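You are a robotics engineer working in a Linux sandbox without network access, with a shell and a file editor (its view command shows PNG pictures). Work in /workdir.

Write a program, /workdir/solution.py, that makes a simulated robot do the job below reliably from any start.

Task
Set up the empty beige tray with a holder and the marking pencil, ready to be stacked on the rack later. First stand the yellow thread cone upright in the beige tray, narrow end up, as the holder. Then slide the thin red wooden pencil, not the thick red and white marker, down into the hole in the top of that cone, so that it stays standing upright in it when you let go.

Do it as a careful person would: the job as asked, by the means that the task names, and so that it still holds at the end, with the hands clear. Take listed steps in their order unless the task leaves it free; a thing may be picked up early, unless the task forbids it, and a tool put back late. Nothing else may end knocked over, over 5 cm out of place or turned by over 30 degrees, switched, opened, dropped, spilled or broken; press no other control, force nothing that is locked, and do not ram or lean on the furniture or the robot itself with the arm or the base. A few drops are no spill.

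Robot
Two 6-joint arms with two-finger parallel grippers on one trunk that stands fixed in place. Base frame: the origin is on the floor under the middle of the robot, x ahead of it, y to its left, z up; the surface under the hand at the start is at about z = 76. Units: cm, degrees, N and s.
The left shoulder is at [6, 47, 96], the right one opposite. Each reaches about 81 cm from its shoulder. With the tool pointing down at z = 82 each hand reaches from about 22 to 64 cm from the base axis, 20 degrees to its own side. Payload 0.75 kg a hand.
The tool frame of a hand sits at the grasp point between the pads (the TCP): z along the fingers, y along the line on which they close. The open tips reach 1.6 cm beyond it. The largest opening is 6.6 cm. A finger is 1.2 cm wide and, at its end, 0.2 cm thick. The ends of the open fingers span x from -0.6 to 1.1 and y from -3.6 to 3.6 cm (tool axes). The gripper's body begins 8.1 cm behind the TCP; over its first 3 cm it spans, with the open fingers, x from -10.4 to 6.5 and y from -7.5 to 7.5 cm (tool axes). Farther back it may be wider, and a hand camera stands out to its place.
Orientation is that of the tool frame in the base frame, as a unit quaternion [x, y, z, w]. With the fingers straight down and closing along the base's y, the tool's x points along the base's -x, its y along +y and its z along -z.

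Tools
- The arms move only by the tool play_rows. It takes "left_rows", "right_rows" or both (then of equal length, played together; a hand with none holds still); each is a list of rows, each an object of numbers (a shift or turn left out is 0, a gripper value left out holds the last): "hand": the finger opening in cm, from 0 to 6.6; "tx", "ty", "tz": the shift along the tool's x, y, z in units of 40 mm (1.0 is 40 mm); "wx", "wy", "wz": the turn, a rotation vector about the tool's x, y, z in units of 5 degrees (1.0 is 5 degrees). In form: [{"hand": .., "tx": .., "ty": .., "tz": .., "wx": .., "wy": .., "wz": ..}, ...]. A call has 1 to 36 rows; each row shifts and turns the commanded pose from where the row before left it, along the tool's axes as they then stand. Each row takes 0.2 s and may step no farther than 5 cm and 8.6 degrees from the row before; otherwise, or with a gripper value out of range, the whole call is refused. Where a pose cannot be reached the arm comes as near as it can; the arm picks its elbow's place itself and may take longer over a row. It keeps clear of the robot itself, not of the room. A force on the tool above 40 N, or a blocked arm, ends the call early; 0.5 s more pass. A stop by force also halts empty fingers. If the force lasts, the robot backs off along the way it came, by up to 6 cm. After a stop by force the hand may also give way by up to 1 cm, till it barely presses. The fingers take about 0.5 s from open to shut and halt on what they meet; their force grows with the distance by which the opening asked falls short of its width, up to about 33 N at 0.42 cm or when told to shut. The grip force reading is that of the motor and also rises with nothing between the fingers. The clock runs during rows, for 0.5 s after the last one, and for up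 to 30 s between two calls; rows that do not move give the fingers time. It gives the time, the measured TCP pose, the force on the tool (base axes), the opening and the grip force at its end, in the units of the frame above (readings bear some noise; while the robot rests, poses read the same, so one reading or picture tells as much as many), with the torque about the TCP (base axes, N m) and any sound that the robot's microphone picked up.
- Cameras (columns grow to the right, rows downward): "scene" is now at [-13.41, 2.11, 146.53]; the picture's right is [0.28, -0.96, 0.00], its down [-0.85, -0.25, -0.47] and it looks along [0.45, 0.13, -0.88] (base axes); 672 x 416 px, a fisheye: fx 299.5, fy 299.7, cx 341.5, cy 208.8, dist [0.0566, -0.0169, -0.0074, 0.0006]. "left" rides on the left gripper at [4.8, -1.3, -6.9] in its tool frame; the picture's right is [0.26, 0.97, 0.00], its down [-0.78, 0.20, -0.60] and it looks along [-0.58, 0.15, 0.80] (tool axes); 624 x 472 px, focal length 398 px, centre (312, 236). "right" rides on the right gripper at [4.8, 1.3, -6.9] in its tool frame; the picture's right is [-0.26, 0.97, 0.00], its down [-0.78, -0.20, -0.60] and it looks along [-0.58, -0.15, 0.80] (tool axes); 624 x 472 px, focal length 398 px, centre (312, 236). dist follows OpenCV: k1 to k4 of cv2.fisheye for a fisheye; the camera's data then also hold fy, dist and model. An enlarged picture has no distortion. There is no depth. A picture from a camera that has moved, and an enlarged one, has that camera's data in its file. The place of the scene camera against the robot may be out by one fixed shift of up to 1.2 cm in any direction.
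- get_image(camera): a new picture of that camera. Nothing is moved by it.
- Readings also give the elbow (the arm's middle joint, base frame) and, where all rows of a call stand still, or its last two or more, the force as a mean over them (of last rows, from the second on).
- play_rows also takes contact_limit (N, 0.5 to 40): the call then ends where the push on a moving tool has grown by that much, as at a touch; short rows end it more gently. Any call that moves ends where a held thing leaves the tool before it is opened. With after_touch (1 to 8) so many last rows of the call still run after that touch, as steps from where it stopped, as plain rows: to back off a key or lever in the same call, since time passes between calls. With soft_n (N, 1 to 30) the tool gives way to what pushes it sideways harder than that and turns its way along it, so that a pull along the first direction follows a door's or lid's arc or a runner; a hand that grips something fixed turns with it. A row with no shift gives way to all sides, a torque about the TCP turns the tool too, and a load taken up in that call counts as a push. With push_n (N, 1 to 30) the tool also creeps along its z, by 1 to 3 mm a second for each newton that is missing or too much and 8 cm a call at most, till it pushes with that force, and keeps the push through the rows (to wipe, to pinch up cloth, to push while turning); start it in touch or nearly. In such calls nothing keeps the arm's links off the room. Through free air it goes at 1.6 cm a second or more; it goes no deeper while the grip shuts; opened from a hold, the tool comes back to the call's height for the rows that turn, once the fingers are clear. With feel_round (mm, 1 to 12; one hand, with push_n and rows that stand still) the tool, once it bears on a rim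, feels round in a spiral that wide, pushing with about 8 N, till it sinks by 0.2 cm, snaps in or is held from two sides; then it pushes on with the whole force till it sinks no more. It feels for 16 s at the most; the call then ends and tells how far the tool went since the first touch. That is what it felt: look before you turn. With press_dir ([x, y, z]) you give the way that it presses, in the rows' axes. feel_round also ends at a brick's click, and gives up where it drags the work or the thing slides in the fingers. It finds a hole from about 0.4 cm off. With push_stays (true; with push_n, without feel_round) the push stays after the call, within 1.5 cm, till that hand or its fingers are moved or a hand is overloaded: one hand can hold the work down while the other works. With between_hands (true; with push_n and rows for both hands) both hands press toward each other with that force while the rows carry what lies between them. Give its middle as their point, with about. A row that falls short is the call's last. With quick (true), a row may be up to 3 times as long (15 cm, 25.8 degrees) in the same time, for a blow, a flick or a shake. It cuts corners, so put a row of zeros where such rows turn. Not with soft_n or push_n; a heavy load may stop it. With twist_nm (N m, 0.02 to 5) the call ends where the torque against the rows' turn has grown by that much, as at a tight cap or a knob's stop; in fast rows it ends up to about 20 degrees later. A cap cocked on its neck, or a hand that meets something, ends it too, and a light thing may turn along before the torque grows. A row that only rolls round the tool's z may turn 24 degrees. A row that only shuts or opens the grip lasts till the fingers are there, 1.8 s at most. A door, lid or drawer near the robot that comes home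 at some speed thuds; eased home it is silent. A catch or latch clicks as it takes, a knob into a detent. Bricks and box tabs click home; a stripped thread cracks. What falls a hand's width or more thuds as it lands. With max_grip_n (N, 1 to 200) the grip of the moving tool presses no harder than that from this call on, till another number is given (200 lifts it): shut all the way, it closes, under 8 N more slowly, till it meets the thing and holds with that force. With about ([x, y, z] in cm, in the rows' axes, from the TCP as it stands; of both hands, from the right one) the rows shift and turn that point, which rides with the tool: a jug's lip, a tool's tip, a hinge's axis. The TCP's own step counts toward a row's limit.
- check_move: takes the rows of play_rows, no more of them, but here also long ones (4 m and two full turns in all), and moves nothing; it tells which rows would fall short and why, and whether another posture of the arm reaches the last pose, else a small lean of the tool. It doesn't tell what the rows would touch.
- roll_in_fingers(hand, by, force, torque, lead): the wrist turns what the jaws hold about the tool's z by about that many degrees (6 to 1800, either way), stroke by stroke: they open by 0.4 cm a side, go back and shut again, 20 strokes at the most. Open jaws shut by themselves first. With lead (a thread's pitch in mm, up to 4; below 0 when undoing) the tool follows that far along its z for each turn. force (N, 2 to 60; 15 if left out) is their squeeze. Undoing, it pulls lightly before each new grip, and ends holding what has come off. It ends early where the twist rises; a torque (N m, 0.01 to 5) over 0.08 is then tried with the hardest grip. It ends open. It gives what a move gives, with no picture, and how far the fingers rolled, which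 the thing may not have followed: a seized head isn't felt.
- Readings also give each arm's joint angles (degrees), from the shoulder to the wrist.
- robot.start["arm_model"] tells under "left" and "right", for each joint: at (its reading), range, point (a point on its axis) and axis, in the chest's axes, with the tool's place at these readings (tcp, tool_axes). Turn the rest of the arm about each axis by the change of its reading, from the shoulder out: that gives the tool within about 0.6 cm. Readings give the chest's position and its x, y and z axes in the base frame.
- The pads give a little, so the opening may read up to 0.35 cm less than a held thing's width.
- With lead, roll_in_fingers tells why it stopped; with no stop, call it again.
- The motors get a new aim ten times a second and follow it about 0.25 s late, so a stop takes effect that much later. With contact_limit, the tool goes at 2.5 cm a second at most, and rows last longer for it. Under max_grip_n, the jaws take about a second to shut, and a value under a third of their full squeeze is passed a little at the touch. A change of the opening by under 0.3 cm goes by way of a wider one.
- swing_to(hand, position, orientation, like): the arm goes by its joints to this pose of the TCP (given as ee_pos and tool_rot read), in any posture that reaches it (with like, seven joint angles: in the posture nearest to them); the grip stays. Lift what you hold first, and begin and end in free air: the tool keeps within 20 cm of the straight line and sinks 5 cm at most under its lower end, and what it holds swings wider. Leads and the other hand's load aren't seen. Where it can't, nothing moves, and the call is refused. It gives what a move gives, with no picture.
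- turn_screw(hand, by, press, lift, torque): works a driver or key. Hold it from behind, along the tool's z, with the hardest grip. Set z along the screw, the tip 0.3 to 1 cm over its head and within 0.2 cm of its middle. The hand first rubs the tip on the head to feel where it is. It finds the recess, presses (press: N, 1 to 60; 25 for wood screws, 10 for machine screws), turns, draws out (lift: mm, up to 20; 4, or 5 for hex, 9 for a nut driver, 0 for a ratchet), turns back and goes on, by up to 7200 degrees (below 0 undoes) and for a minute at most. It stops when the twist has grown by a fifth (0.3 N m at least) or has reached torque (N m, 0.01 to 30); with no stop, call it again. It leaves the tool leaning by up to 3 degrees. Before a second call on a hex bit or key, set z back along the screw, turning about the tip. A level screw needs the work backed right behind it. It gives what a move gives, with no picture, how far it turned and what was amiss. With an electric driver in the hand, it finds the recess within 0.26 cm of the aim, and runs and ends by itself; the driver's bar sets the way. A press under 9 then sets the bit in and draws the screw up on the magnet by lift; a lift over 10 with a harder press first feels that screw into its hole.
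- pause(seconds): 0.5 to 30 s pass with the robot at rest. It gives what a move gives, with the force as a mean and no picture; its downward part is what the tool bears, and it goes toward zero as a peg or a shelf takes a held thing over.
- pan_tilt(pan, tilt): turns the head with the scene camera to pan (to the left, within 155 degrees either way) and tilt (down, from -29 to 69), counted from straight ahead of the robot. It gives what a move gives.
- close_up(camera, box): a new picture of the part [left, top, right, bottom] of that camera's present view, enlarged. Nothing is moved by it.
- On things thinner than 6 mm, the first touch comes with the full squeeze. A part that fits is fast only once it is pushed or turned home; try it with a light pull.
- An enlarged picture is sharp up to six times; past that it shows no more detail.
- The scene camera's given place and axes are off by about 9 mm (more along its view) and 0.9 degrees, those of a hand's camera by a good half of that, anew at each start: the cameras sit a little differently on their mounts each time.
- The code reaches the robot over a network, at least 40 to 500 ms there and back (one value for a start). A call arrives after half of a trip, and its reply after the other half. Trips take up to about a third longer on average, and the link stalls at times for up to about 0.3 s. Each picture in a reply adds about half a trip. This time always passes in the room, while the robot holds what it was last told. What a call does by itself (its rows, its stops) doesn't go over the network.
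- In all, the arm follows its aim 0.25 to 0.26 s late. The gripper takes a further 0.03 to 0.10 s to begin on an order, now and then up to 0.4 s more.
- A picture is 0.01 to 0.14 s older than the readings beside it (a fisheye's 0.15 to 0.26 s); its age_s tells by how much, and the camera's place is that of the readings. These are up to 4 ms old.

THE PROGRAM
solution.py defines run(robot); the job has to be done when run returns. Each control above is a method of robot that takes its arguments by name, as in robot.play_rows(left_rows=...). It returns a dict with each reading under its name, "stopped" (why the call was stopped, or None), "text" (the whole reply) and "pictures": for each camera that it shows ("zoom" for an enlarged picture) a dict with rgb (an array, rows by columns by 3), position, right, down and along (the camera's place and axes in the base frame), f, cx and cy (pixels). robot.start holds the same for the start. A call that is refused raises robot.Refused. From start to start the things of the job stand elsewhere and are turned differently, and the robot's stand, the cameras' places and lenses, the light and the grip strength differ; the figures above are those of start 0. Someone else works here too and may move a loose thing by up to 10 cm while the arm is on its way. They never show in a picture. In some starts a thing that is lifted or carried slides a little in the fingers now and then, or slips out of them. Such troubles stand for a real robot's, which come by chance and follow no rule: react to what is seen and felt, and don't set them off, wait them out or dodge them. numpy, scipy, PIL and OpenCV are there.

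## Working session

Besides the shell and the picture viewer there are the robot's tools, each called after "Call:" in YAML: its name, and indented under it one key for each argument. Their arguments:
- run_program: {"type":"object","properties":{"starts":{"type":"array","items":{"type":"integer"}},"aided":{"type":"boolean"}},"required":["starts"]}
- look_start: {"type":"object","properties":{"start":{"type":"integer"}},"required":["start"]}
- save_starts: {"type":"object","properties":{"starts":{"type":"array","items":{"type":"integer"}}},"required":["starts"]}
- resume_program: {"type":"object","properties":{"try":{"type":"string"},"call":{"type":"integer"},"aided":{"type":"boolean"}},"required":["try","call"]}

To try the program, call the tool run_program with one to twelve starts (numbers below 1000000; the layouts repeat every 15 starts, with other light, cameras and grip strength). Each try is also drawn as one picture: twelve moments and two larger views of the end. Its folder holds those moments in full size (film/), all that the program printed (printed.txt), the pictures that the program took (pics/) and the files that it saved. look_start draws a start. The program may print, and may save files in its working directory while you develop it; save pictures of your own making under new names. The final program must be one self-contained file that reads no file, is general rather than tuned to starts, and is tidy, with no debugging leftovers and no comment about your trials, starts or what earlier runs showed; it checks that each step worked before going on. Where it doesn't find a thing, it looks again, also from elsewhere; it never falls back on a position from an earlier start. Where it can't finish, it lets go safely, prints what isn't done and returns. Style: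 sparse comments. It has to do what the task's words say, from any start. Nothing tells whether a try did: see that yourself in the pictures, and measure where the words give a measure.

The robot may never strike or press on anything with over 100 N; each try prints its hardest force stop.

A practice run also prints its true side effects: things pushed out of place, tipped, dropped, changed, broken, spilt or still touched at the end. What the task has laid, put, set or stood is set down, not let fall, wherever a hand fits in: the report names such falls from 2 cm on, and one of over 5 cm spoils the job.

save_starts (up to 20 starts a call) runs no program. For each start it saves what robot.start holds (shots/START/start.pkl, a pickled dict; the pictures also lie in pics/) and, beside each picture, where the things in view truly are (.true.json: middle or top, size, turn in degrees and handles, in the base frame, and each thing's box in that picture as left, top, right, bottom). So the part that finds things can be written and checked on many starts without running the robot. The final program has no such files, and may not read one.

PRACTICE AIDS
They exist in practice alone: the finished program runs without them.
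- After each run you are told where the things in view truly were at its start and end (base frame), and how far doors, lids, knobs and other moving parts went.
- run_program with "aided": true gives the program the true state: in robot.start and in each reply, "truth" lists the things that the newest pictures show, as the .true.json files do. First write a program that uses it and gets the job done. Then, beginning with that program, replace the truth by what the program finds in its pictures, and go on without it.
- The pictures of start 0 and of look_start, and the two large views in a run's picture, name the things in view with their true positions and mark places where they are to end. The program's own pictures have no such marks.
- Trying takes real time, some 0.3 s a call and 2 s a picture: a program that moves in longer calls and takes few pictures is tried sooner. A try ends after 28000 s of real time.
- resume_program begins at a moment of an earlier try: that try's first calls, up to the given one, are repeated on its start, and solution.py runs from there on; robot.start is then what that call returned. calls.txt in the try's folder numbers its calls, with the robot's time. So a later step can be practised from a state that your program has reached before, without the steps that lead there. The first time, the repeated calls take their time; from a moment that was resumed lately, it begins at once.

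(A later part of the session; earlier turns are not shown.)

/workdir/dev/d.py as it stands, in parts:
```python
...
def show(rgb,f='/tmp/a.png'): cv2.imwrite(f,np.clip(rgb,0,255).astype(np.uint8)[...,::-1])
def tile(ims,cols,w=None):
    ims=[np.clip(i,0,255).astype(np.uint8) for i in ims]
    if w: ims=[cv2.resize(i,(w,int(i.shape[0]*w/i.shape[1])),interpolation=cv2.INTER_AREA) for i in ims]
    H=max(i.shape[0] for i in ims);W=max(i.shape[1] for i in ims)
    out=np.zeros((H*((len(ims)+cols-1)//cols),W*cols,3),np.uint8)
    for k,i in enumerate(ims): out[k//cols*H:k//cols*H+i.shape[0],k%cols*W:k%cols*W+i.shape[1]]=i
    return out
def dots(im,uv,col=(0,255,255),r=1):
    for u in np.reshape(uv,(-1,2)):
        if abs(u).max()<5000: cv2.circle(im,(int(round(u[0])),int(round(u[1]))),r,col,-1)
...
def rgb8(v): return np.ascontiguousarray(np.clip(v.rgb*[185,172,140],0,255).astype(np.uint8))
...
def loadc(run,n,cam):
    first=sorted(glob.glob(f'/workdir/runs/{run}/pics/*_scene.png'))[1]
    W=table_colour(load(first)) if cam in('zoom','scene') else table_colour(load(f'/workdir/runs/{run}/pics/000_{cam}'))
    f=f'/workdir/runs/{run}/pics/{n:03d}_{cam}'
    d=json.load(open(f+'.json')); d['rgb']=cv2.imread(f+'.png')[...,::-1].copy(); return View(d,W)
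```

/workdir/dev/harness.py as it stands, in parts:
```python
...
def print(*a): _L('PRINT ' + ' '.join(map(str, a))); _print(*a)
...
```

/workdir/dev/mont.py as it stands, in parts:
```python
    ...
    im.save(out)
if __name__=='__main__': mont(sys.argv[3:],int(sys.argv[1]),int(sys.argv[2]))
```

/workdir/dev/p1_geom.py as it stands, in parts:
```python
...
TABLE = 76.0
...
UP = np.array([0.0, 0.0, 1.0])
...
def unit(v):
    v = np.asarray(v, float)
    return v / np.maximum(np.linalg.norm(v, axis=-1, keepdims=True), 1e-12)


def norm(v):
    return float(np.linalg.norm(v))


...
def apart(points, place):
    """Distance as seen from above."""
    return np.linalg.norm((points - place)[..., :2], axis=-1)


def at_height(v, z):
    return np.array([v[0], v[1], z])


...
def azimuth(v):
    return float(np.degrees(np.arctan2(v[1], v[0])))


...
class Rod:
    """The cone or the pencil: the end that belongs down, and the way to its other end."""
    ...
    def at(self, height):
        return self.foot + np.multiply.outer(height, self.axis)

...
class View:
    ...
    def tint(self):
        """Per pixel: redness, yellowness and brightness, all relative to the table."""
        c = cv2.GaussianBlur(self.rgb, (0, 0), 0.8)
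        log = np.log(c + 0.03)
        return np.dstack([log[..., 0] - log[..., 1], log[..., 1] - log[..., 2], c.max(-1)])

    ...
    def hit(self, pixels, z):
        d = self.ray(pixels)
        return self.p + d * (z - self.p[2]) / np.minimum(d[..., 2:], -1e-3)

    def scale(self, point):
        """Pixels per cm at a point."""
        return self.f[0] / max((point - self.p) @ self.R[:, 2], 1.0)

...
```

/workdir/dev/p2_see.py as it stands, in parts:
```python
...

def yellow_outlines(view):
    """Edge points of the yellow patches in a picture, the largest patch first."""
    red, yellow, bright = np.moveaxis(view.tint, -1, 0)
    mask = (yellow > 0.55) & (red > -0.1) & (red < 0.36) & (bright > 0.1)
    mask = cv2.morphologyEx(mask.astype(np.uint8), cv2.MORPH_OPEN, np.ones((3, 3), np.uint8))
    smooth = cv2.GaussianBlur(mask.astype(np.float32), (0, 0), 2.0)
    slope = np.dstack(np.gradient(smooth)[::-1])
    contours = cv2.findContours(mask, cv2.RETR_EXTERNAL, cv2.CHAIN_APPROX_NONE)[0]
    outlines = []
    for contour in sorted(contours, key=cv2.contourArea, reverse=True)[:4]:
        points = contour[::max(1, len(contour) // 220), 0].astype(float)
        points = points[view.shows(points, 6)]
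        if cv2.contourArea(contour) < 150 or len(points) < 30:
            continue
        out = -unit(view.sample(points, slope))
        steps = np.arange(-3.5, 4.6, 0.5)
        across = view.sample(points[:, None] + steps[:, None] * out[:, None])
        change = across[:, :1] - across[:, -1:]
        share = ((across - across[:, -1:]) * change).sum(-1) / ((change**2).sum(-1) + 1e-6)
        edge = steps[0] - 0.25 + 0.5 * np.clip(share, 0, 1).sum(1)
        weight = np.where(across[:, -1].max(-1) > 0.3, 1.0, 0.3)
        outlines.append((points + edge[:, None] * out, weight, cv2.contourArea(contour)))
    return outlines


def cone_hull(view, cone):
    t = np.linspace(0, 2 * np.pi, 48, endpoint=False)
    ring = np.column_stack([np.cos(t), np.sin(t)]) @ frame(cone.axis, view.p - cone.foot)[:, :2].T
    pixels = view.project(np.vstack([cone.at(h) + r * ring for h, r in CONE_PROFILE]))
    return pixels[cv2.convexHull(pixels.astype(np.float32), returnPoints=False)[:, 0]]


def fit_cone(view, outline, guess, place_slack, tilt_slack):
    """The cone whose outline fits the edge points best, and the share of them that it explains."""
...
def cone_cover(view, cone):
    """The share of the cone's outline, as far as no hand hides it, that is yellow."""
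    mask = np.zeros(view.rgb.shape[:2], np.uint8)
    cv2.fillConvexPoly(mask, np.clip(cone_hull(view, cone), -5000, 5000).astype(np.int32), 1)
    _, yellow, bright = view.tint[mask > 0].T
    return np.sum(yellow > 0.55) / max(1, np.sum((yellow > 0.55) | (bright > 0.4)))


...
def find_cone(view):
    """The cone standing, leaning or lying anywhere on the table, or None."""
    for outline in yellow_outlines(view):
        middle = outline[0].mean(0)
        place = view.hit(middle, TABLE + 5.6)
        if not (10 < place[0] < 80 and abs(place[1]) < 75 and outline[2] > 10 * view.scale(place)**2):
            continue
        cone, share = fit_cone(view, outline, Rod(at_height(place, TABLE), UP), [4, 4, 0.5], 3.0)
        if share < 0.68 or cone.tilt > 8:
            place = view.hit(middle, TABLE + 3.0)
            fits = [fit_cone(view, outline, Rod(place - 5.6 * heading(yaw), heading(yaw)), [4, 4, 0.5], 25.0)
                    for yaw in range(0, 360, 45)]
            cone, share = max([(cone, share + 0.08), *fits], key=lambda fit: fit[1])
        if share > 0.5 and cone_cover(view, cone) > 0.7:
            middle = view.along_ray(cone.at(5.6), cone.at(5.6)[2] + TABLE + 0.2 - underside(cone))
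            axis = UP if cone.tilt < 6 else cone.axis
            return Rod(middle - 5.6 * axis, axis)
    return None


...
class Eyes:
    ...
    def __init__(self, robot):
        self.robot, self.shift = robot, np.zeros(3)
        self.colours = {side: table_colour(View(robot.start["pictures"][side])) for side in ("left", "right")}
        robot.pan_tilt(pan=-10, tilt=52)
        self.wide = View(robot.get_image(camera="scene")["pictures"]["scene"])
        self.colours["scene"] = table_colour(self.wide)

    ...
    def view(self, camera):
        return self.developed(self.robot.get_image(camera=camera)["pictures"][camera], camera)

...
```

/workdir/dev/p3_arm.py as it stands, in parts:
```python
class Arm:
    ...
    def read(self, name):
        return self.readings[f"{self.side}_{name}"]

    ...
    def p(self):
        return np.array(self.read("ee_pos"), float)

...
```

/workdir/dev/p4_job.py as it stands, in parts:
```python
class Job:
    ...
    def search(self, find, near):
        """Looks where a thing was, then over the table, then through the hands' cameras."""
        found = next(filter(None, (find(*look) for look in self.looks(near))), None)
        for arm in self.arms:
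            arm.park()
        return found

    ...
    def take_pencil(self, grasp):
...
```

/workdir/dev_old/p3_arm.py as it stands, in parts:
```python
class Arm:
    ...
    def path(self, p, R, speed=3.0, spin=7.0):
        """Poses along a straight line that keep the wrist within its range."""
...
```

```bash
cd /workdir && ./lq 017_start103 20 130 | grep -vE "find_cone|track_cone -> Rod" | head -70
```

```text
 24 27.4 carry_cone(Rod([38.97 -0.69 76.4],[0. 0. 1.],tilt 0.0))
 25 29.4 T thread cone ([34.2, -22.1, 84.3], 32.0, 1)
 27 30.6 T thread cone ([34.1, -22.1, 85.6], 33.0, 1)
 29 32.9 T thread cone ([34.4, -20.7, 82.2], 33.0, 11)
 29 32.9 > r n7 p[35.54, -17.62, 88.2] F[10.2, 9.3, 1.4] w3.09 q[45, 6, 0, 126, 1, 18, -2] stopped in row 7 (right hand): the held thing lef
 29 32.9 PRINT Setback: the right arm was stopped: stopped in row 7 (right hand): the held thing left the tool; the commanded pose is now th
 29 32.9 let_go()
 30 34.1 T thread cone ([35.5, -22.2, 82.2], 32.0, 9)
 31 36.5 T thread cone ([34.6, -21.8, 81.8], 32.0, 0)
 37 42.9 take_cone(Grasp(right,h7.4,side[0.75 0.66 0.],p135,f0.0,roll0))
 40 51.7 T thread cone ([30.9, -25.9, 81.8], 31.0, 0)
 41 51.7 T thread cone ([30.0, -26.8, 81.8], 32.0, 0)
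 41 51.7 track_cone -> None
 41 51.7 PRINT Setback: the cone is not where the hand expected it
 41 51.7 let_go()
 47 59.4 take_cone(Grasp(right,h7.4,side[0.77 0.64 0.],p150,f0.0,roll0.0))
 52 67.8 calibrate([0.08 -0.1 -1.29])
 61 76.8 track_cone -> None
 61 76.8 PRINT Setback: the cone has left the fingers
 61 76.8 let_go()
 62 78.3 lower_cone()
 63 80.3 T thread cone ([30.3, -26.8, 81.8], 32.0, 0)
 64 81.1 release(6.60)
 72 91.7 take_cone(Grasp(right,h7.4,side[0.77 0.63 0.],p150,f0.0,roll0.0))
 77 99.0 calibrate([-0.05 -0.04 -1.28])
 89 111.1 T thread cone ([30.0, -26.6, 81.8], 31.0, 0)
 90 111.1 carry_cone(Rod([39. -0.82 76.4],[0. 0. 1.],tilt 0.0))
 91 113.1 T thread cone ([29.4, -27.1, 84.4], 31.0, 1)
 93 114.4 T thread cone ([29.4, -27.1, 85.6], 31.0, 1)
 95 116.6 T thread cone ([31.3, -22.3, 86.5], 35.0, 0)
 97 118.9 T thread cone ([33.0, -17.6, 85.5], 39.0, 1)
 98 118.9 track_cone -> None
 98 118.9 PRINT Setback: the cone has left the fingers
 98 118.9 let_go()
 99 120.5 lower_cone()
100 122.3 T thread cone ([33.3, -17.2, 83.4], 39.0, 1)
101 124.3 T thread cone ([33.4, -17.2, 82.4], 39.0, 1)
102 126.3 T thread cone ([33.5, -17.1, 81.8], 38.0, 0)
104 129.0 release(6.60)
112 139.5 take_cone(Grasp(right,h7.4,side[0.68 0.73 0.],p135,f0.0,roll0))
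117 148.4 calibrate([-0.22 0.65 -1.3])
126 157.0 carry_cone(Rod([38.77 -0.17 76.4],[0. 0. 1.],tilt 0.0))
127 159.0 T thread cone ([33.0, -17.2, 84.3], 38.0, 1)
129 160.2 T thread cone ([33.0, -17.2, 85.6], 38.0, 1)
```

```bash
cd /workdir && ls runs/017_start102/pics | grep png | head -22 | tr '\n' ' '; echo; grep -n -B3 "left the fingers" runs/017_start113/log.txt | cut -c1-150| head; for r in 103 113; do echo; awk '{print $1, $2, $4}' runs/017_start$r/calls.txt | grep -E "get_image" | awk '$2>20 && $2<125' | tr '\n' '|' | sed 's/get_image//g'; done
```

```text
000_left.png 000_right.png 000_scene.png 005_scene.png 006_scene.png 007_zoom.png 008_zoom.png 009_zoom.png 010_scene.png 011_zoom.png 012_zoom.png 018_right.png 019_zoom.png 023_right.png 027_scene.png 028_zoom.png 029_zoom.png 035_right.png 036_zoom.png 040_right.png 042_right.png 046_right.png 
27- 25  29.2   track_cone -> Rod([ 32.9  -17.01  76.05],[-0.03  0.03  1.  ],tilt 2.3)
28- 26  31.7     > r n3 0.0  p[32.86, -16.71, 83.91] F[-4.2, -4.0, 4.8] w4.68 q[48, 11, 0, 130, 3, 9, -3]   
29- 27  31.7   track_cone -> None
30: 27  31.7 PRINT Setback: the cone has left the fingers

17 20.4 |20 23.7 |22 25.5 |24 27.5 |26 29.5 |28 30.7 |34 43.0 |41 51.8 |44 59.5 |51 67.9 |54 69.7 |57 72.7 |59 74.7 |61 76.8 |69 91.8 |76 99.1 |79 100.8 |82 103.6 |86 107.3 |88 109.1 |90 111.2 |92 113.2 |94 114.4 |96 116.7 |98 118.9 |
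20 23.5 |23 27.3 |25 29.4 |27 31.9 |36 48.5 |43 58.1 |46 60.5 |49 63.6 |51 65.7 |53 68.1 |55 70.8 |63 87.0 |70 96.7 |72 98.1 |75 101.3 |77 103.5 |79 105.9 |81 108.2 |83 109.9 |85 112.3 |87 115.0 |89 117.4 |91 119.9 |93 122.1 |
```

```bash
cd /workdir && for r in 103 113; do ls runs/017_start$r/pics | grep right.png | head -24 | tr '\n' ' '; echo; done; cat > /tmp/t3.py <<'E'
exec(open('/workdir/dev/d.py').read())
def nth(run,k): return sorted(int(os.path.basename(f)[:3]) for f in glob.glob(f'/workdir/runs/{run}/pics/*_right.png'))[k]
V=[loadc('017_start102',n,'zoom') for n in (7,8,19)]
V+=[loadc('017_start103',nth('017_start103',k),'right') for k in (11,20,21)]
V+=[loadc('017_start113',nth('017_start113',k),'right') for k in (3,4)]
ims=[]
for v in V:
    im=rgb8(v)
    for o,c in zip(yellow_outlines(v),[(0,255,255),(255,0,255),(0,0,255),(0,255,0)]): dots(im,o[0],c,2)
    ims.append(im)
show(tile(ims,4,400))
E
./py /tmp/t3.py
```

```text
000_right.png 016_right.png 020_right.png 023_right.png 026_right.png 028_right.png 030_right.png 033_right.png 049_right.png 061_right.png 064_right.png 068_right.png 070_right.png 073_right.png 091_right.png 094_right.png 098_right.png 102_right.png 104_right.png 107_right.png 109_right.png 111_right.png 114_right.png 116_right.png 
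000_right.png 017_right.png 023_right.png 026_right.png 029_right.png 031_right.png 051_right.png 054_right.png 058_right.png 060_right.png 063_right.png 065_right.png 083_right.png 085_right.png 089_right.png 091_right.png 094_right.png 096_right.png 098_right.png 101_right.png 103_right.png 105_right.png 108_right.png 110_right.png 
```

View /tmp/a.png

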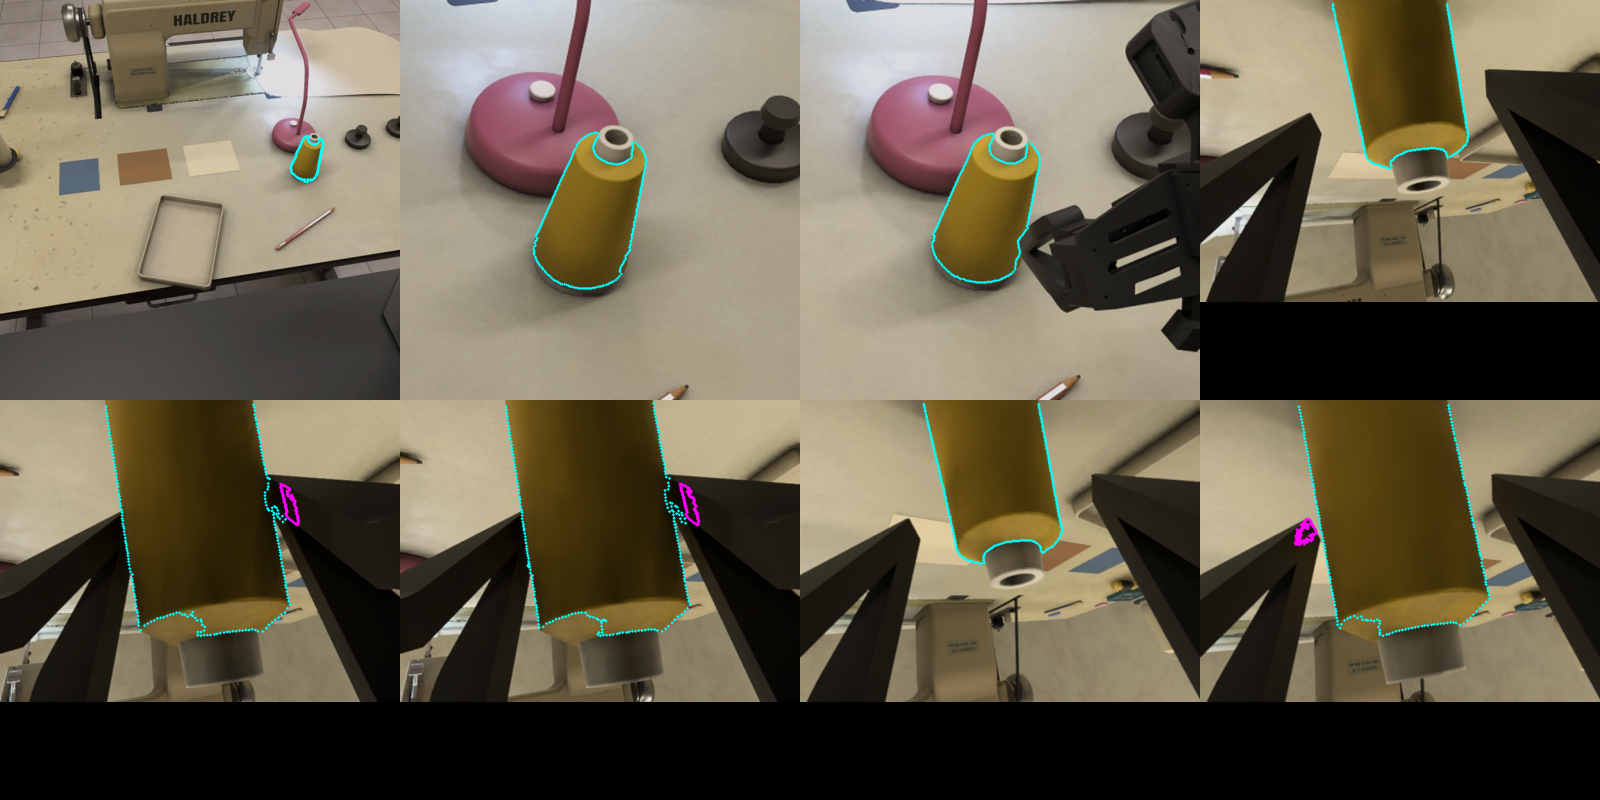

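```bash
cd /workdir && cat > /tmp/t3.py <<'E'
exec(open('/workdir/dev/d.py').read())
def res(v,o,c):
    hull=cone_hull(v,c); normal = unit((np.roll(hull, -1, 0) - hull) @ [[0, -1], [1, 0]])
    return (o[0] @ normal.T - (hull * normal).sum(1)).max(1)/v.scale(c.at(6.)),hull
ims=[]
for run,n,cam,g in [('017_start102',7,'zoom',None),('017_start102',8,'zoom',None),('017_start102',11,'zoom',None),('017_start102',19,'zoom',None),('017_start103',73,'right',Rod(np.array([29.5,-27,76.]),UP)),('017_start103',116,'right',Rod(np.array([33,-17.6,79.7]),UP)),('017_start113',31,'right',Rod(np.array([32.9,-17,76.05]),UP))]:
    v=loadc(run,n,cam); o=yellow_outlines(v)[0]
    if g is None:
        place=v.hit(o[0].mean(0),TABLE+5.6); c,sh=fit_cone(v,o,Rod(at_height(place,TABLE),UP),[4,4,.5],3.0)
    else: c,sh=fit_cone(v,o,g,[4.]*3,20.)
    e,hull=res(v,o,c)
    print(run,n,c.foot,round(c.tilt,1),'share',round(sh,2),'cover',round(cone_cover(v,c),2),'scale',round(v.scale(c.at(6.))),np.histogram(e,[-9,-.3,-.15,-.09,-.045,.045,.09,.15,.3,9])[0])
    im=rgb8(v); cv2.polylines(im,[hull.astype(np.int32)],True,(255,0,0),1); dots(im,o[0][abs(e)<.045],(0,255,255),1); dots(im,o[0][abs(e)>=.045],(255,0,255),1); ims.append(im)
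show(tile([ims[i] for i in (1,3,4,6)],2,600))
E
./py /tmp/t3.py
```

```text
017_start102 7 [ 45.71 -36.7   75.3 ] 4.9 share 0.51 cover 0.76 scale 8 [34 54 41 20 34  2  0  4  0]
017_start102 8 [ 46.37 -36.81  74.82] 5.6 share 0.39 cover 0.86 scale 27 [40 67 15  8 96  9  3  0  0]
017_start102 11 [ 46.64 -37.26  74.14] 3.9 share 0.44 cover 0.85 scale 17 [ 74  62  94  61 140   3   0   0   0]
017_start102 19 [ 46.29 -37.05  74.76] 5.3 share 0.27 cover 0.86 scale 26 [54 21 44 48 60  0  0  0  0]
017_start103 73 [ 29.7  -26.76  74.8 ] 1.6 share 0.48 cover 0.95 scale 44 [24  9  4  1 95  3  7 18 42]
017_start103 116 [ 32.81 -17.68  78.69] 1.4 share 0.47 cover 0.94 scale 43 [26  8  1  3 86  5  8 21 52]
017_start113 31 [ 32.8  -16.94  75.76] 2.4 share 0.47 cover 0.95 scale 44 [18  4  5  5 73  5 11 27 38]
```

View /tmp/a.png

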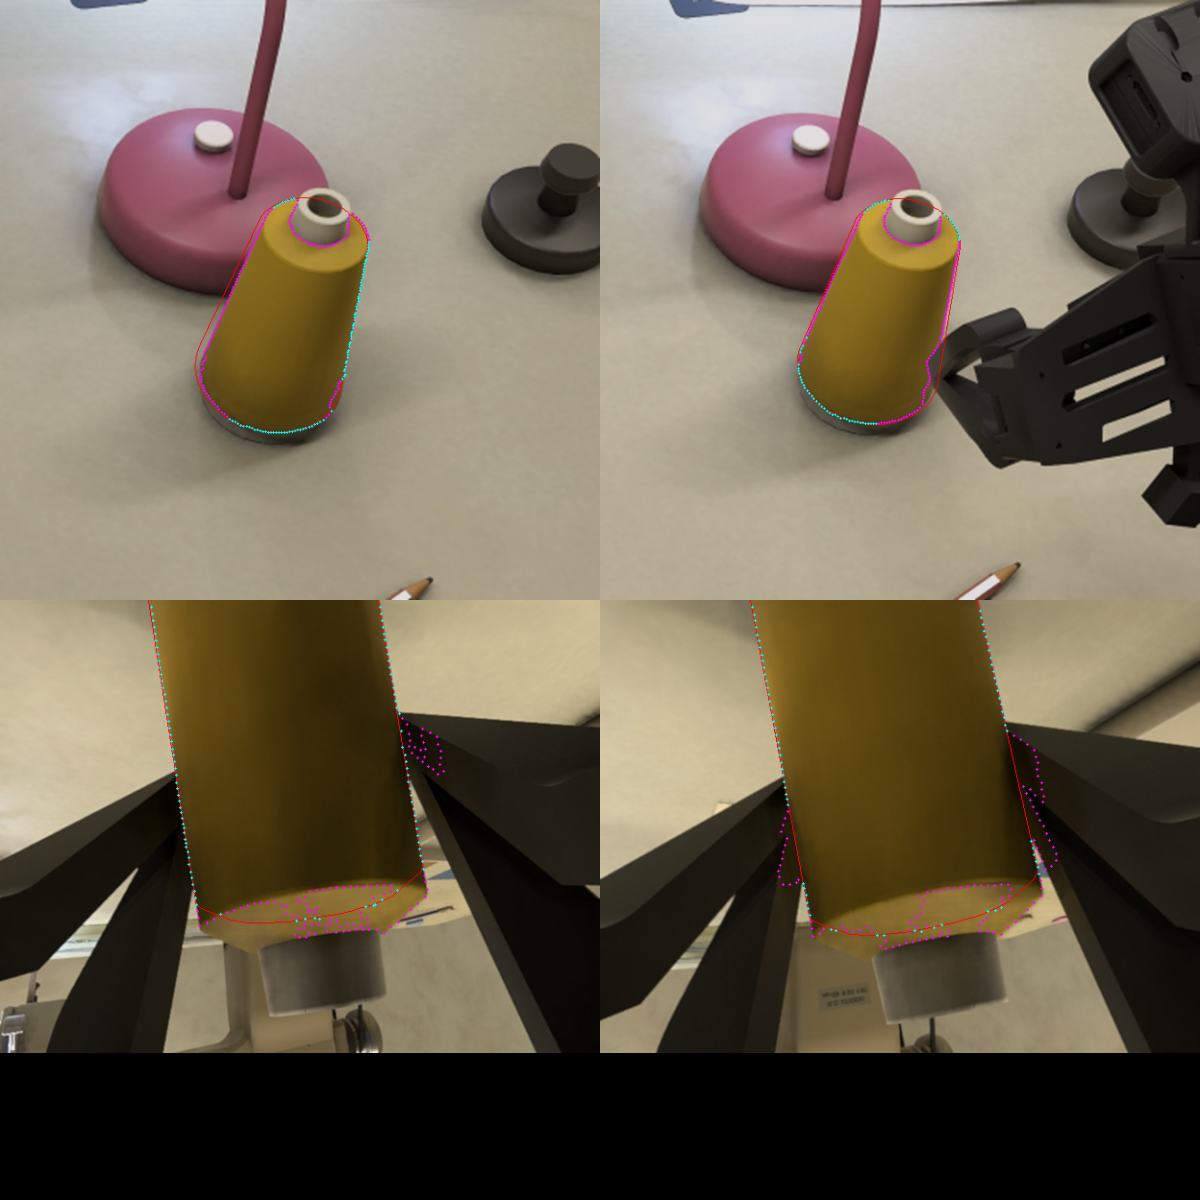

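```bash
cd /workdir && cat > /tmp/t3.py <<'E'
exec(open('/workdir/dev/d.py').read())
ims=[]
for run,n,cam in [('017_start103',73,'right'),('017_start113',31,'right'),('017_start103',70,'right'),('017_start113',23,'right'),('017_start102',8,'zoom'),('017_start102',7,'zoom')]:
    v=loadc(run,n,cam); red,y,b=np.moveaxis(v.tint,-1,0)
    im=(rgb8(v)*0.5)
    ok=(red>-0.1)&(red<0.36)&(b>0.1)
    for t,c in ((0.3,(0,0,200)),(0.4,(0,200,200)),(0.47,(0,200,0)),(0.55,(220,220,0)),(0.7,(220,120,0))): im[(y>t)&ok]=c
    im[(y>0.3)&~ok]=(200,0,200)
    ims.append(im)
show(tile(ims,3,450))
E
./py /tmp/t3.py
```

```text
(no output)
```

View /tmp/a.png

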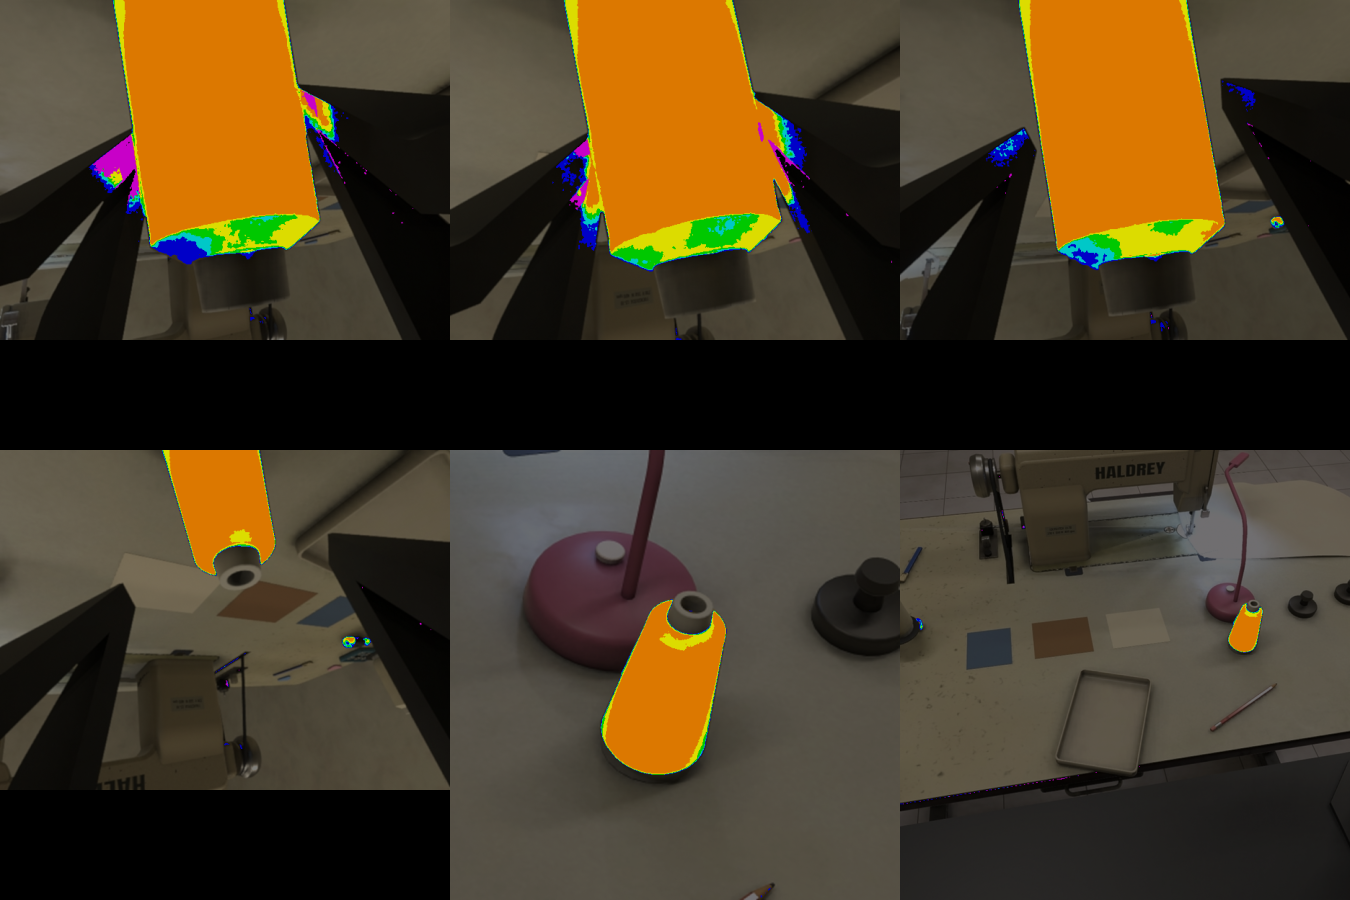

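```bash
cd /workdir && nproc && cat > dev/ds.py <<'E'
exec(open('/workdir/dev/d.py').read())
import re
def picmap(run):
    calls=[l.split() for l in open(f'/workdir/runs/{run}/calls.txt')]
    ns=[int(c[0]) for c in calls if c[3] in('get_image','close_up')]
    fs=sorted((int(os.path.basename(f).split('_')[0]),os.path.basename(f)[:-4].split('_')[1]) for f in glob.glob(f'/workdir/runs/{run}/pics/*.png'))
    fs=[f for f in fs if f[0]>0]
    return dict(zip(ns,fs))
def rod(s):
    m=re.match(r'Rod\(\[(.*?)\],\[(.*?)\]',s)
    return m and Rod(np.array(m.group(1).split(),float),unit(np.array(m.group(2).split(),float)))
def cone_cases(pat):
    out=[]
    for r in sorted(glob.glob(f'/workdir/runs/{pat}')):
        run=os.path.basename(r)
        if not os.path.exists(r+'/log.txt'): continue
        pm=picmap(run); L=open(r+'/log.txt').read().splitlines(); T=None; last=None
        for i,l in enumerate(L):
            m=re.search(r'T thread cone (.*)',l)
            if m: T=eval(m.group(1))
            m=re.match(r'\s*(\d+)\s+[\d.]+\s+(track_cone|find_cone) -> (.*)',l)
            if m:
                n=int(m.group(1))
                if m.group(2)=='track_cone' and i+1<len(L) and 'track_cone' in L[i+1] and int(L[i+1].split()[0])==n: n-=1
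                if n in pm: out.append(dict(run=run,pic=pm[n],kind=m.group(2),old=rod(m.group(3)),T=T,last=last,call=n))
                last=rod(m.group(3)) or last
    return out
E
cat > /tmp/t4.py <<'E'
exec(open('/workdir/dev/ds.py').read())
from multiprocessing import Pool
C=[c for c in cone_cases('01[0-7]_*') if c['kind']=='track_cone' and c['T'][2]<8 and 'start109' not in c['run']][::3]
src=open('/workdir/dev/p2_see.py').read()
variants={'old':'(yellow > 0.55)','a':'(yellow > np.clip(0.85 - 1.3 * bright, 0.33, 1))','b':'(yellow > np.clip(0.85 - 1.1 * bright, 0.40, 1))','c':'(yellow > np.clip(0.9 - 1.1 * bright, 0.33, 1))'}
def job(c):
    v=loadc(c['run'],*c['pic']); out=[]
    g=c['old'] or Rod(np.array(c['T'][0])-5.8*UP,UP)
    for k,t in variants.items():
        exec(src.replace('mask = (yellow > 0.55)','mask = '+t),globals())
        o=yellow_outlines(v)
        if not o: out.append([0,0,np.nan,np.nan]); continue
        s,sh=fit_cone(v,o[0],g,[4.]*3,4.)
        out.append([sh,cone_cover(v,s),norm(s.at(7.)-g.at(7.)),(s.at(7.)-g.at(7.))[2]])
    return out
if __name__=='__main__':
    cv2.setNumThreads(1)
    with Pool(4) as p: O=np.array(p.map(job,C,8))
    pickle.dump((C,O),open('/tmp/o.pkl','wb'))
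    for cam in('right','left','zoom'):
        m=np.array([c['pic'][1]==cam for c in C])
        for i,k in enumerate(variants):
            print(cam,m.sum(),k,'share',np.percentile(O[m,i,0],[0,2,10,50]),'cover',np.percentile(O[m,i,1],[0,2,10,50]),'d',np.nanpercentile(O[m,i,2],[50,90,98,100]))
E
OMP_NUM_THREADS=1 ./py /tmp/t4.py
```

```text
2
right 145 old share [0.48 0.53 0.59 0.77] cover [0.82 0.85 0.9  0.97] d [0.03 0.04 0.05 1.24]
right 145 a share [0.67 0.7  0.75 0.84] cover [0.82 0.85 0.9  0.96] d [0.04 0.39 0.51 0.82]
right 145 b share [0.67 0.72 0.75 0.84] cover [0.82 0.85 0.9  0.95] d [0.04 0.39 0.5  0.82]
right 145 c share [0.68 0.71 0.76 0.84] cover [0.82 0.85 0.9  0.96] d [0.04 0.4  0.51 0.81]
left 79 old share [0.73 0.74 0.75 0.79] cover [0.83 0.84 0.84 0.86] d [0.05 0.1  0.14 0.15]
left 79 a share [0.72 0.74 0.75 0.79] cover [0.83 0.83 0.84 0.85] d [0.05 0.12 0.17 0.21]
left 79 b share [0.74 0.74 0.76 0.79] cover [0.83 0.83 0.84 0.85] d [0.05 0.1  0.14 0.17]
left 79 c share [0.75 0.75 0.77 0.8 ] cover [0.83 0.83 0.84 0.85] d [0.05 0.1  0.14 0.17]
zoom 87 old share [0.46 0.58 0.65 0.73] cover [0.75 0.78 0.85 0.87] d [1.79 3.43 4.39 4.44]
zoom 87 a share [0.47 0.58 0.75 0.77] cover [0.74 0.77 0.85 0.86] d [1.89 3.61 4.64 4.68]
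zoom 87 b share [0.46 0.57 0.75 0.77] cover [0.73 0.77 0.85 0.87] d [1.88 3.57 4.61 4.65]
zoom 87 c share [0.48 0.58 0.74 0.77] cover [0.73 0.77 0.85 0.87] d [1.89 3.57 4.61 4.65]
```

```bash
cd /workdir && python3 - <<'E'
p='dev/p2_see.py'; s=open(p).read()
s=s.replace('''def yellow_outlines(view):
    """Edge points of the yellow patches in a picture, the largest patch first."""
    red, yellow, bright = np.moveaxis(view.tint, -1, 0)
    mask = (yellow > 0.55) & (red > -0.1) & (red < 0.36) & (bright > 0.1)
    mask = cv2.morphologyEx(mask.astype(np.uint8), cv2.MORPH_OPEN, np.ones((3, 3), np.uint8))
''','''def is_yellow(tint):
    """The thread's colour; dark pixels must be yellower, as the black fingers reflect it."""
    red, yellow, bright = np.moveaxis(tint, -1, 0)
    return (yellow > np.maximum(0.9 - 1.1 * bright, 0.35)) & (red > -0.1) & (red < 0.36) & (bright > 0.1)


def yellow_outlines(view):
    """Edge points of the yellow patches in a picture, the largest patch first."""
    mask = cv2.morphologyEx(is_yellow(view.tint).astype(np.uint8), cv2.MORPH_OPEN, np.ones((3, 3), np.uint8))
''')
s=s.replace('''    _, yellow, bright = view.tint[mask > 0].T
    return np.sum(yellow > 0.55) / max(1, np.sum((yellow > 0.55) | (bright > 0.4)))
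''','''    tint = view.tint[mask > 0]
    return is_yellow(tint).sum() / max(1, np.sum(is_yellow(tint) | (tint[:, 2] > 0.4)))
''')
open(p,'w').write(s)
E
cat > /tmp/t5.py <<'E'
exec(open('/workdir/dev/ds.py').read())
from multiprocessing import Pool
C=[c for c in cone_cases('01[0-7]_*') if c['kind']=='find_cone' and 'start109' not in c['run']]
C=[c for i,c in enumerate(C) if c['T'][2]>8 or c['old'] is None or c['old'].tilt>5 or i%3==0]
src=open('/workdir/dev/p2_see.py').read()
variants={'.5':'0.5','1.5':'1.5','3':'3.0'}
def job(c):
    v=loadc(c['run'],*c['pic']); out=[]
    for k,t in variants.items():
        exec(src.replace('[4, 4, 0.5]',f'[4, 4, {t}]'),globals())
        out.append(find_cone(v))
    return out
if __name__=='__main__':
    cv2.setNumThreads(1)
    with Pool(2) as p: O=p.map(job,C,4)
    print(len(C))
    for c,o in zip(C,O):
        f=lambda r:'None' if r is None else f'{r.tilt:.0f}/{azimuth(r.axis):.0f}'
        if c['T'][2]>8 or any(r is None or r.tilt>1 for r in o+[c['old']]): print(c['run'][4:],c['pic'][0],'T',c['T'][2],'old',f(c['old']),[f(r) for r in o])
    print(np.percentile([apart(o[0].foot,o[2].foot) for o in O if o[0] and o[2]],[50,90,100]))
E
OMP_NUM_THREADS=1 ./py /tmp/t5.py
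```

```text
108
start5 73 T 96 old 89/-102 ['92/-100', '93/-100', '95/-99']
start5 83 T 96 old 91/-101 ['92/-101', '91/-101', '95/-98']
start13 17 T 0 old None ['0/0', '0/0', '0/0']
start8 186 T 86 old 79/-132 ['78/-132', '78/-132', '78/-132']
start8 225 T 86 old 77/-133 ['78/-132', '78/-132', '78/-132']
start35 64 T 18 old 18/165 ['18/165', '18/165', '18/165']
start35 74 T 18 old 18/167 ['17/165', '15/162', 'None']
start35 81 T 18 old 18/165 ['18/165', '18/165', '18/165']
start35 91 T 18 old None ['17/165', '15/162', 'None']
start35 97 T 18 old 18/165 ['18/166', '18/165', '18/165']
start35 107 T 18 old 17/166 ['17/165', '14/161', 'None']
start102 7 T 0 old 90/-34 ['88/-33', '0/0', '0/0']
start102 8 T 0 old None ['0/0', '0/0', '0/0']
start102 19 T 0 old None ['None', '0/0', '0/0']
start102 36 T 0 old None ['92/-30', '0/0', '0/0']
[0.01 0.04 2.96]
```

```bash
cd /workdir && sed -i 's/\[4, 4, 0.5\]/[4, 4, 1.5]/g' dev/p2_see.py && ./lq 017_start103 155 240 | grep -vE "find_cone|track_cone" | head -60
```

```text
156 195.8 plan_pencil -> Grasp(right,h14.2,side[0. 0. -1.],p90,f0,roll84)
156 195.8 approach_pencil(Grasp(right,h14.2,side[0. 0. -1.],p90,f0,roll84))
162 205.5 lying_pencil -> (Rod([39.1 -35.38 76.4],[0.02 -1. 0.],tilt 90.0),8.32)
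164 207.0 approach_pencil -> Grasp(right,h14.2,side[0. 0. -1.],p90,f0,roll85)
164 207.0 take_pencil(Grasp(right,h14.2,side[0. 0. -1.],p90,f0,roll85))
166 209.3 lying_pencil -> (Rod([38.82 -34.67 76.4],[0.07 -1. 0.],tilt 90.0),4.86)
169 211.2 lying_pencil -> (Rod([39.05 -34.64 76.4],[0.05 -1. 0.],tilt 90.0),5.64)
175 220.0 T pencil ([39.3, -43.5, 76.4], 92.0, 36)
175 220.0 PRINT Setback: the pencil has left the fingers
175 220.0 let_go()
176 221.0 > r n3 p[39.42, -48.68, 79.88] F[1.0, 0.7, 0.0] w0.0 q[-3, 17, 0, 122, 0, 42, 84] stopped in row 2 (right hand): the held thing le
187 232.5 lying_pencil -> (Rod([39.17 -34.78 76.4],[0.04 -1. -0.],tilt 90.0),14.93)
188 232.5 plan_pencil -> Grasp(right,h14.2,side[0. 0. -1.],p90,f0,roll84)
188 232.5 approach_pencil(Grasp(right,h14.2,side[0. 0. -1.],p90,f0,roll84))
194 244.3 lying_pencil -> (Rod([38.56 -35.44 76.4],[0.05 -1. 0.],tilt 90.0),8.02)
196 245.9 approach_pencil -> Grasp(right,h14.2,side[0. 0. -1.],p90,f0,roll82)
196 245.9 take_pencil(Grasp(right,h14.2,side[0. 0. -1.],p90,f0,roll82))
198 248.2 lying_pencil -> (Rod([38.6 -34.71 76.4],[0.06 -1. 0.],tilt 90.0),5.04)
200 249.3 lying_pencil -> (Rod([38.66 -34.66 76.4],[0.06 -1. 0.],tilt 90.0),5.41)
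206 258.1 T pencil ([38.5, -43.3, 78.5], 92.0, 40)
206 258.1 clear_spot -> [41. -49.5 76.]
207 260.8 T pencil ([38.6, -46.5, 76.4], 90.0, 18)
207 260.8 > r n9 p[38.69, -48.55, 92.77] F[4.9, -0.9, 4.6] w0.0 q[-3, 1, 0, 115, 0, 66, 84] stopped in row 9 (right hand): the held thing le
207 260.8 PRINT Setback: the right arm was stopped: stopped in row 9 (right hand): the held thing left the tool; the commanded pose is now t
207 260.8 let_go()
218 271.9 lying_pencil -> (Rod([38.88 -37.78 76.4],[0. -1. -0.],tilt 90.0),14.76)
220 275.0 plan_pencil -> Grasp(right,h14.2,side[0. 0. -1.],p90,f0,roll81)
220 275.0 approach_pencil(Grasp(right,h14.2,side[0. 0. -1.],p90,f0,roll81))
226 284.6 lying_pencil -> (Rod([37.98 -38.33 76.4],[0.02 -1. 0.],tilt 90.0),8.20)
228 286.1 approach_pencil -> Grasp(right,h14.2,side[0. 0. -1.],p90,f0,roll79)
228 286.1 take_pencil(Grasp(right,h14.2,side[0. 0. -1.],p90,f0,roll79))
231 289.4 lying_pencil -> (Rod([37.94 -37.6 76.4],[0.04 -1. 0.],tilt 90.0),4.74)
234 291.3 lying_pencil -> (Rod([37.45 -37.62 76.4],[0.08 -1. 0.],tilt 90.0),5.65)
240 299.2 T pencil ([38.2, -46.5, 76.5], 93.0, 19)
```

```bash
cd /workdir && ./lg 017_start103 165 176 all; ./lg 017_start103 199 207 all;  ./lg 017_start103 233 245 all; for f in runs/01[0-7]_*/log.txt; do python3 - $f <<'E'
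import sys,re
L=open(sys.argv[1]).read().splitlines(); o=[]
for i,l in enumerate(L):
    if 'take_pencil(' in l:
        for j in range(i,min(i+40,len(L))):
            if re.search(r'> . n3 0.0 ',L[j]):
                w=re.search(r' w([\d.-]+)',L[j]).group(1)
                k=[x for x in L[j+1:j+12] if '> ' in x and ' w' in x][:2]
                o.append(w+'>'+'>'.join(re.search(r' w([\d.-]+)',x).group(1) for x in k)); break
if o: print(sys.argv[1].split('/')[1][4:].replace('start',''),' '.join(o[:5]),end=' | ')
E
done
```

```text
165 209.3 > r n8 p[39.37, -49.46, 80.82] F[2.5, 0.6, 5.4] w2.61 q[-4, 15, 0, 124, 0, 41, 84] 
166 209.3 lying_pencil -> (Rod([38.82 -34.67 76.4],[0.07 -1. 0.],tilt 90.0),4.86)
167 210.4 > r n2 p[39.35, -49.14, 79.37] F[-6.4, 0.4, 5.0] w2.61 q[-4, 18, 0, 124, 0, 39, 83] 
168 211.2 > r n1 p[39.69, -48.83, 79.47] F[-11.4, -0.2, 0.8] w2.61 q[-3, 18, 0, 123, 0, 39, 83] 
169 211.2 lying_pencil -> (Rod([39.05 -34.64 76.4],[0.05 -1. 0.],tilt 90.0),5.64)
170 212.4 > r n2 p[39.87, -48.71, 78.53] F[-6.6, -0.7, 5.2] w2.61 q[-3, 19, 0, 123, 0, 37, 84] 
171 214.3 > r n7 {'push_n': 2.5} p[39.95, -48.73, 77.77] F[-5.2, -0.5, 5.8] w2.61 q[-3, 21, 0, 123, 0, 36, 84] 
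172 216.3 > r n7 {'push_n': 2.5} p[40.0, -48.72, 77.62] F[-3.8, -1.5, 9.5] w2.65 q[-3, 21, 0, 123, 0, 36, 84] 
173 217.1 > r n1 p[39.97, -48.72, 77.62] F[-1.5, -1.4, 0.2] w2.58 q[-3, 21, 0, 123, 0, 36, 84] 
174 218.5 > r n3 0.0 p[39.9, -48.72, 77.64] F[-3.7, -0.6, 0.0] w0.62 q[-3, 21, 0, 123, 0, 36, 84] 
175 220.0 T pencil ([39.3, -43.5, 76.4], 92.0, 36)
175 220.0 > r n5 p[39.4, -48.67, 79.85] F[-2.4, 0.2, -9.5] w0.0 q[-3, 18, 0, 123, 0, 42, 84] 
175 220.0 PRINT Setback: the pencil has left the fingers
175 220.0 let_go()
176 221.0 > r n3 p[39.42, -48.68, 79.88] F[1.0, 0.7, 0.0] w0.0 q[-3, 17, 0, 122, 0, 42, 84] stopped in row 2 (right hand): the held thing left the tool; the commanded pos
199 249.3 > r n2 p[39.39, -49.11, 79.63] F[3.5, -2.3, 6.3] w2.61 q[-4, 17, 0, 124, 0, 39, 83] 
200 249.3 lying_pencil -> (Rod([38.66 -34.66 76.4],[0.06 -1. 0.],tilt 90.0),5.41)
201 250.4 > r n2 p[39.27, -48.82, 78.18] F[-4.3, -0.5, 5.7] w2.61 q[-3, 20, 0, 124, 0, 37, 83] 
202 252.4 > r n7 {'push_n': 2.5} p[39.37, -48.83, 77.61] F[-5.1, -0.3, 12.5] w2.63 q[-3, 20, 0, 124, 0, 36, 83] 
203 254.4 > r n7 {'push_n': 2.5} p[39.37, -48.83, 77.61] F[-6.5, 0.1, 10.8] w2.63 q[-3, 20, 0, 124, 0, 36, 83] 
204 255.1 > r n1 p[39.34, -48.83, 77.6] F[-0.7, -1.8, 2.5] w2.58 q[-3, 21, 0, 124, 0, 36, 83] 
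205 256.5 > r n3 0.0 p[39.3, -48.74, 77.61] F[-2.3, 0.1, 1.5] w0.58 q[-3, 21, 0, 124, 0, 36, 83] 
206 258.1 T pencil ([38.5, -43.3, 78.5], 92.0, 40)
206 258.1 > r n5 p[38.66, -48.68, 79.7] F[-0.7, 0.3, -10.5] w0.58 q[-3, 17, 0, 124, 0, 41, 83] 
206 258.1 take_pencil -> right
206 258.1 clear_spot(right)
206 258.1 clear_spot -> [41. -49.5 76.]
207 260.8 T pencil ([38.6, -46.5, 76.4], 90.0, 18)
207 260.8 > r n9 p[38.69, -48.55, 92.77] F[4.9, -0.9, 4.6] w0.0 q[-3, 1, 0, 115, 0, 66, 84] stopped in row 9 (right hand): the held thing left the tool; the commanded pos
207 260.8 PRINT Setback: the right arm was stopped: stopped in row 9 (right hand): the held thing left the tool; the commanded pose is now the measured one
207 260.8 let_go()
233 291.3 > r n1 p[38.46, -51.74, 79.52] F[-0.8, -1.2, 4.5] w2.53 q[-8, 17, 0, 125, 0, 38, 79] 
234 291.3 lying_pencil -> (Rod([37.45 -37.62 76.4],[0.08 -1. 0.],tilt 90.0),5.65)
235 292.4 > r n2 p[38.84, -51.72, 78.62] F[2.4, -1.4, 7.0] w2.53 q[-8, 18, 0, 125, 0, 36, 78] 
236 293.2 > r n1 p[38.63, -51.72, 78.19] F[3.1, 0.7, 5.9] w2.53 q[-8, 19, 0, 125, 0, 36, 77] 
237 295.1 > r n7 {'push_n': 2.5} p[38.6, -51.71, 77.61] F[2.6, 0.6, 12.6] w2.59 q[-8, 20, 0, 125, 0, 35, 76] 
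238 297.1 > r n7 {'push_n': 2.5} p[38.58, -51.72, 77.6] F[1.3, -0.2, 11.8] w2.55 q[-8, 20, 0, 125, 0, 35, 76] 
239 297.9 > r n1 p[38.56, -51.71, 77.6] F[3.3, -0.4, 0.9] w2.52 q[-8, 20, 0, 125, 0, 35, 76] 
240 299.2 T pencil ([38.2, -46.5, 76.5], 93.0, 19)
240 299.2 > r n3 0.0 p[38.41, -51.72, 77.61] F[0.0, 0.4, 1.0] w0.54 q[-8, 20, 0, 125, 0, 35, 76] 
241 300.8 T pencil ([37.4, -46.3, 78.5], 93.0, 20)
241 300.8 > r n5 p[37.69, -51.58, 79.63] F[-2.2, -0.2, -10.0] w0.54 q[-8, 16, 0, 125, 0, 41, 76] 
241 300.8 take_pencil -> right
241 300.8 clear_spot(right)
241 300.8 clear_spot -> [41. -51.5 76.]
242 303.5 T pencil ([37.2, -46.1, 91.9], 94.0, 21)
242 303.5 > r n10 p[37.55, -51.6, 93.13] F[-0.6, 0.3, -8.4] w0.54 q[-8, -1, 0, 116, 0, 67, 76] 
243 304.7 T pencil ([40.7, -46.1, 92.7], 95.0, 19)
243 304.7 > r n3 p[41.14, -51.53, 94.01] F[-12.8, 1.3, -3.4] w0.54 q[-7, 4, 0, 109, 0, 68, 76] 
244 308.3 T pencil ([36.1, -50.7, 92.2], 171.0, 19)
244 308.3 > r n15 p[41.34, -51.55, 93.86] F[5.5, -1.5, 3.0] w0.54 q[-7, 4, 0, 109, 0, 67, 0] 
245 313.1 T pencil ([40.7, -52.7, 100.8], -2.0, 95)
245 313.1 > r n21 p[39.7, -51.33, 105.53] F[0.0, 2.7, 9.1] w0.54 q[-8, -27, 0, 159, -1, -42, 0] 
245 313.1 check_swivel()
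1 0.55>0.55>0.55 | 12 0.58>0.58>0.58 | 2 0.6>0.6>0.6 | 4 0.55>0.55>0.55 | 5 0.01>6.34>6.58 0.01>2.62>2.62 0.0>2.57>2.57 0.0>2.59>2.59 0.0>2.62>2.62 | 7 0.66>0.66>0.66 | 10 0.61>0.61>0.61 | 11 0.55>0.55>0.55 | 13 0.56>0.56>0.56 | 20 0.0>2.6>2.6 0.0>2.6>2.6 | 5 0.0>2.6>2.6 0.0>2.58>2.58 0.0>2.62>2.62 0.0>6.39>6.59 0.0>2.61>2.61 | 6 0.51>0.51>0.5 0.51>0.51>0.5 | 8 0.6>0.6>0.0 0.58>0.58>0.58 | 9 0.65>0.65>0.68 | 20 0.62>0.62>0.62 0.61>0.61>0.61 | 23 0.58>0.58>0.58 | 35 0.57>0.57>0.57 0.63>0.63>0.63 | 5 0.6>0.0>0.0 0.53>0.0>0.0 0.58>0.58>0.58 0.57>0.57>0.57 | 8 0.6>0.6>0.6 | 20 0.56>0.56>0.55 0.55>0.55>0.55 | 3 0.63>0.63>0.63 | 35 0.58>0.58>0.58 0.57>0.57>0.57 | 5 0.62>0.62>0.62 0.54>0.53>0.53 | 50 0.52>0.52>0.52 | 65 0.53>0.53>0.52 0.56>0.56>0.56 | 101 0.67>0.67>0.67 | 102 0.6>0.6>0.6 | 103 0.62>0.0>0.0 0.58>0.58>0.0 0.54>0.54>0.54 | 104 0.62>0.62>0.62 | 105 0.61>0.61>0.61 | 106 0.69>0.69>0.69 0.69>0.69>0.69 | 107 0.64>0.64>0.64 | 108 0.61>0.61>0.61 | 109 0.57>0.57>0.57 0.56>0.56>0.56 0.63>0.63>0.63 0.56>0.56>0.56 0.61>0.61>0.0 | 111 0.59>0.52>0.52 | 112 0.6>0.6>0.6 | 113 0.58>0.58>0.58 | 
```

```bash
cd /workdir && ./build
```

```text
1377 solution.py
```

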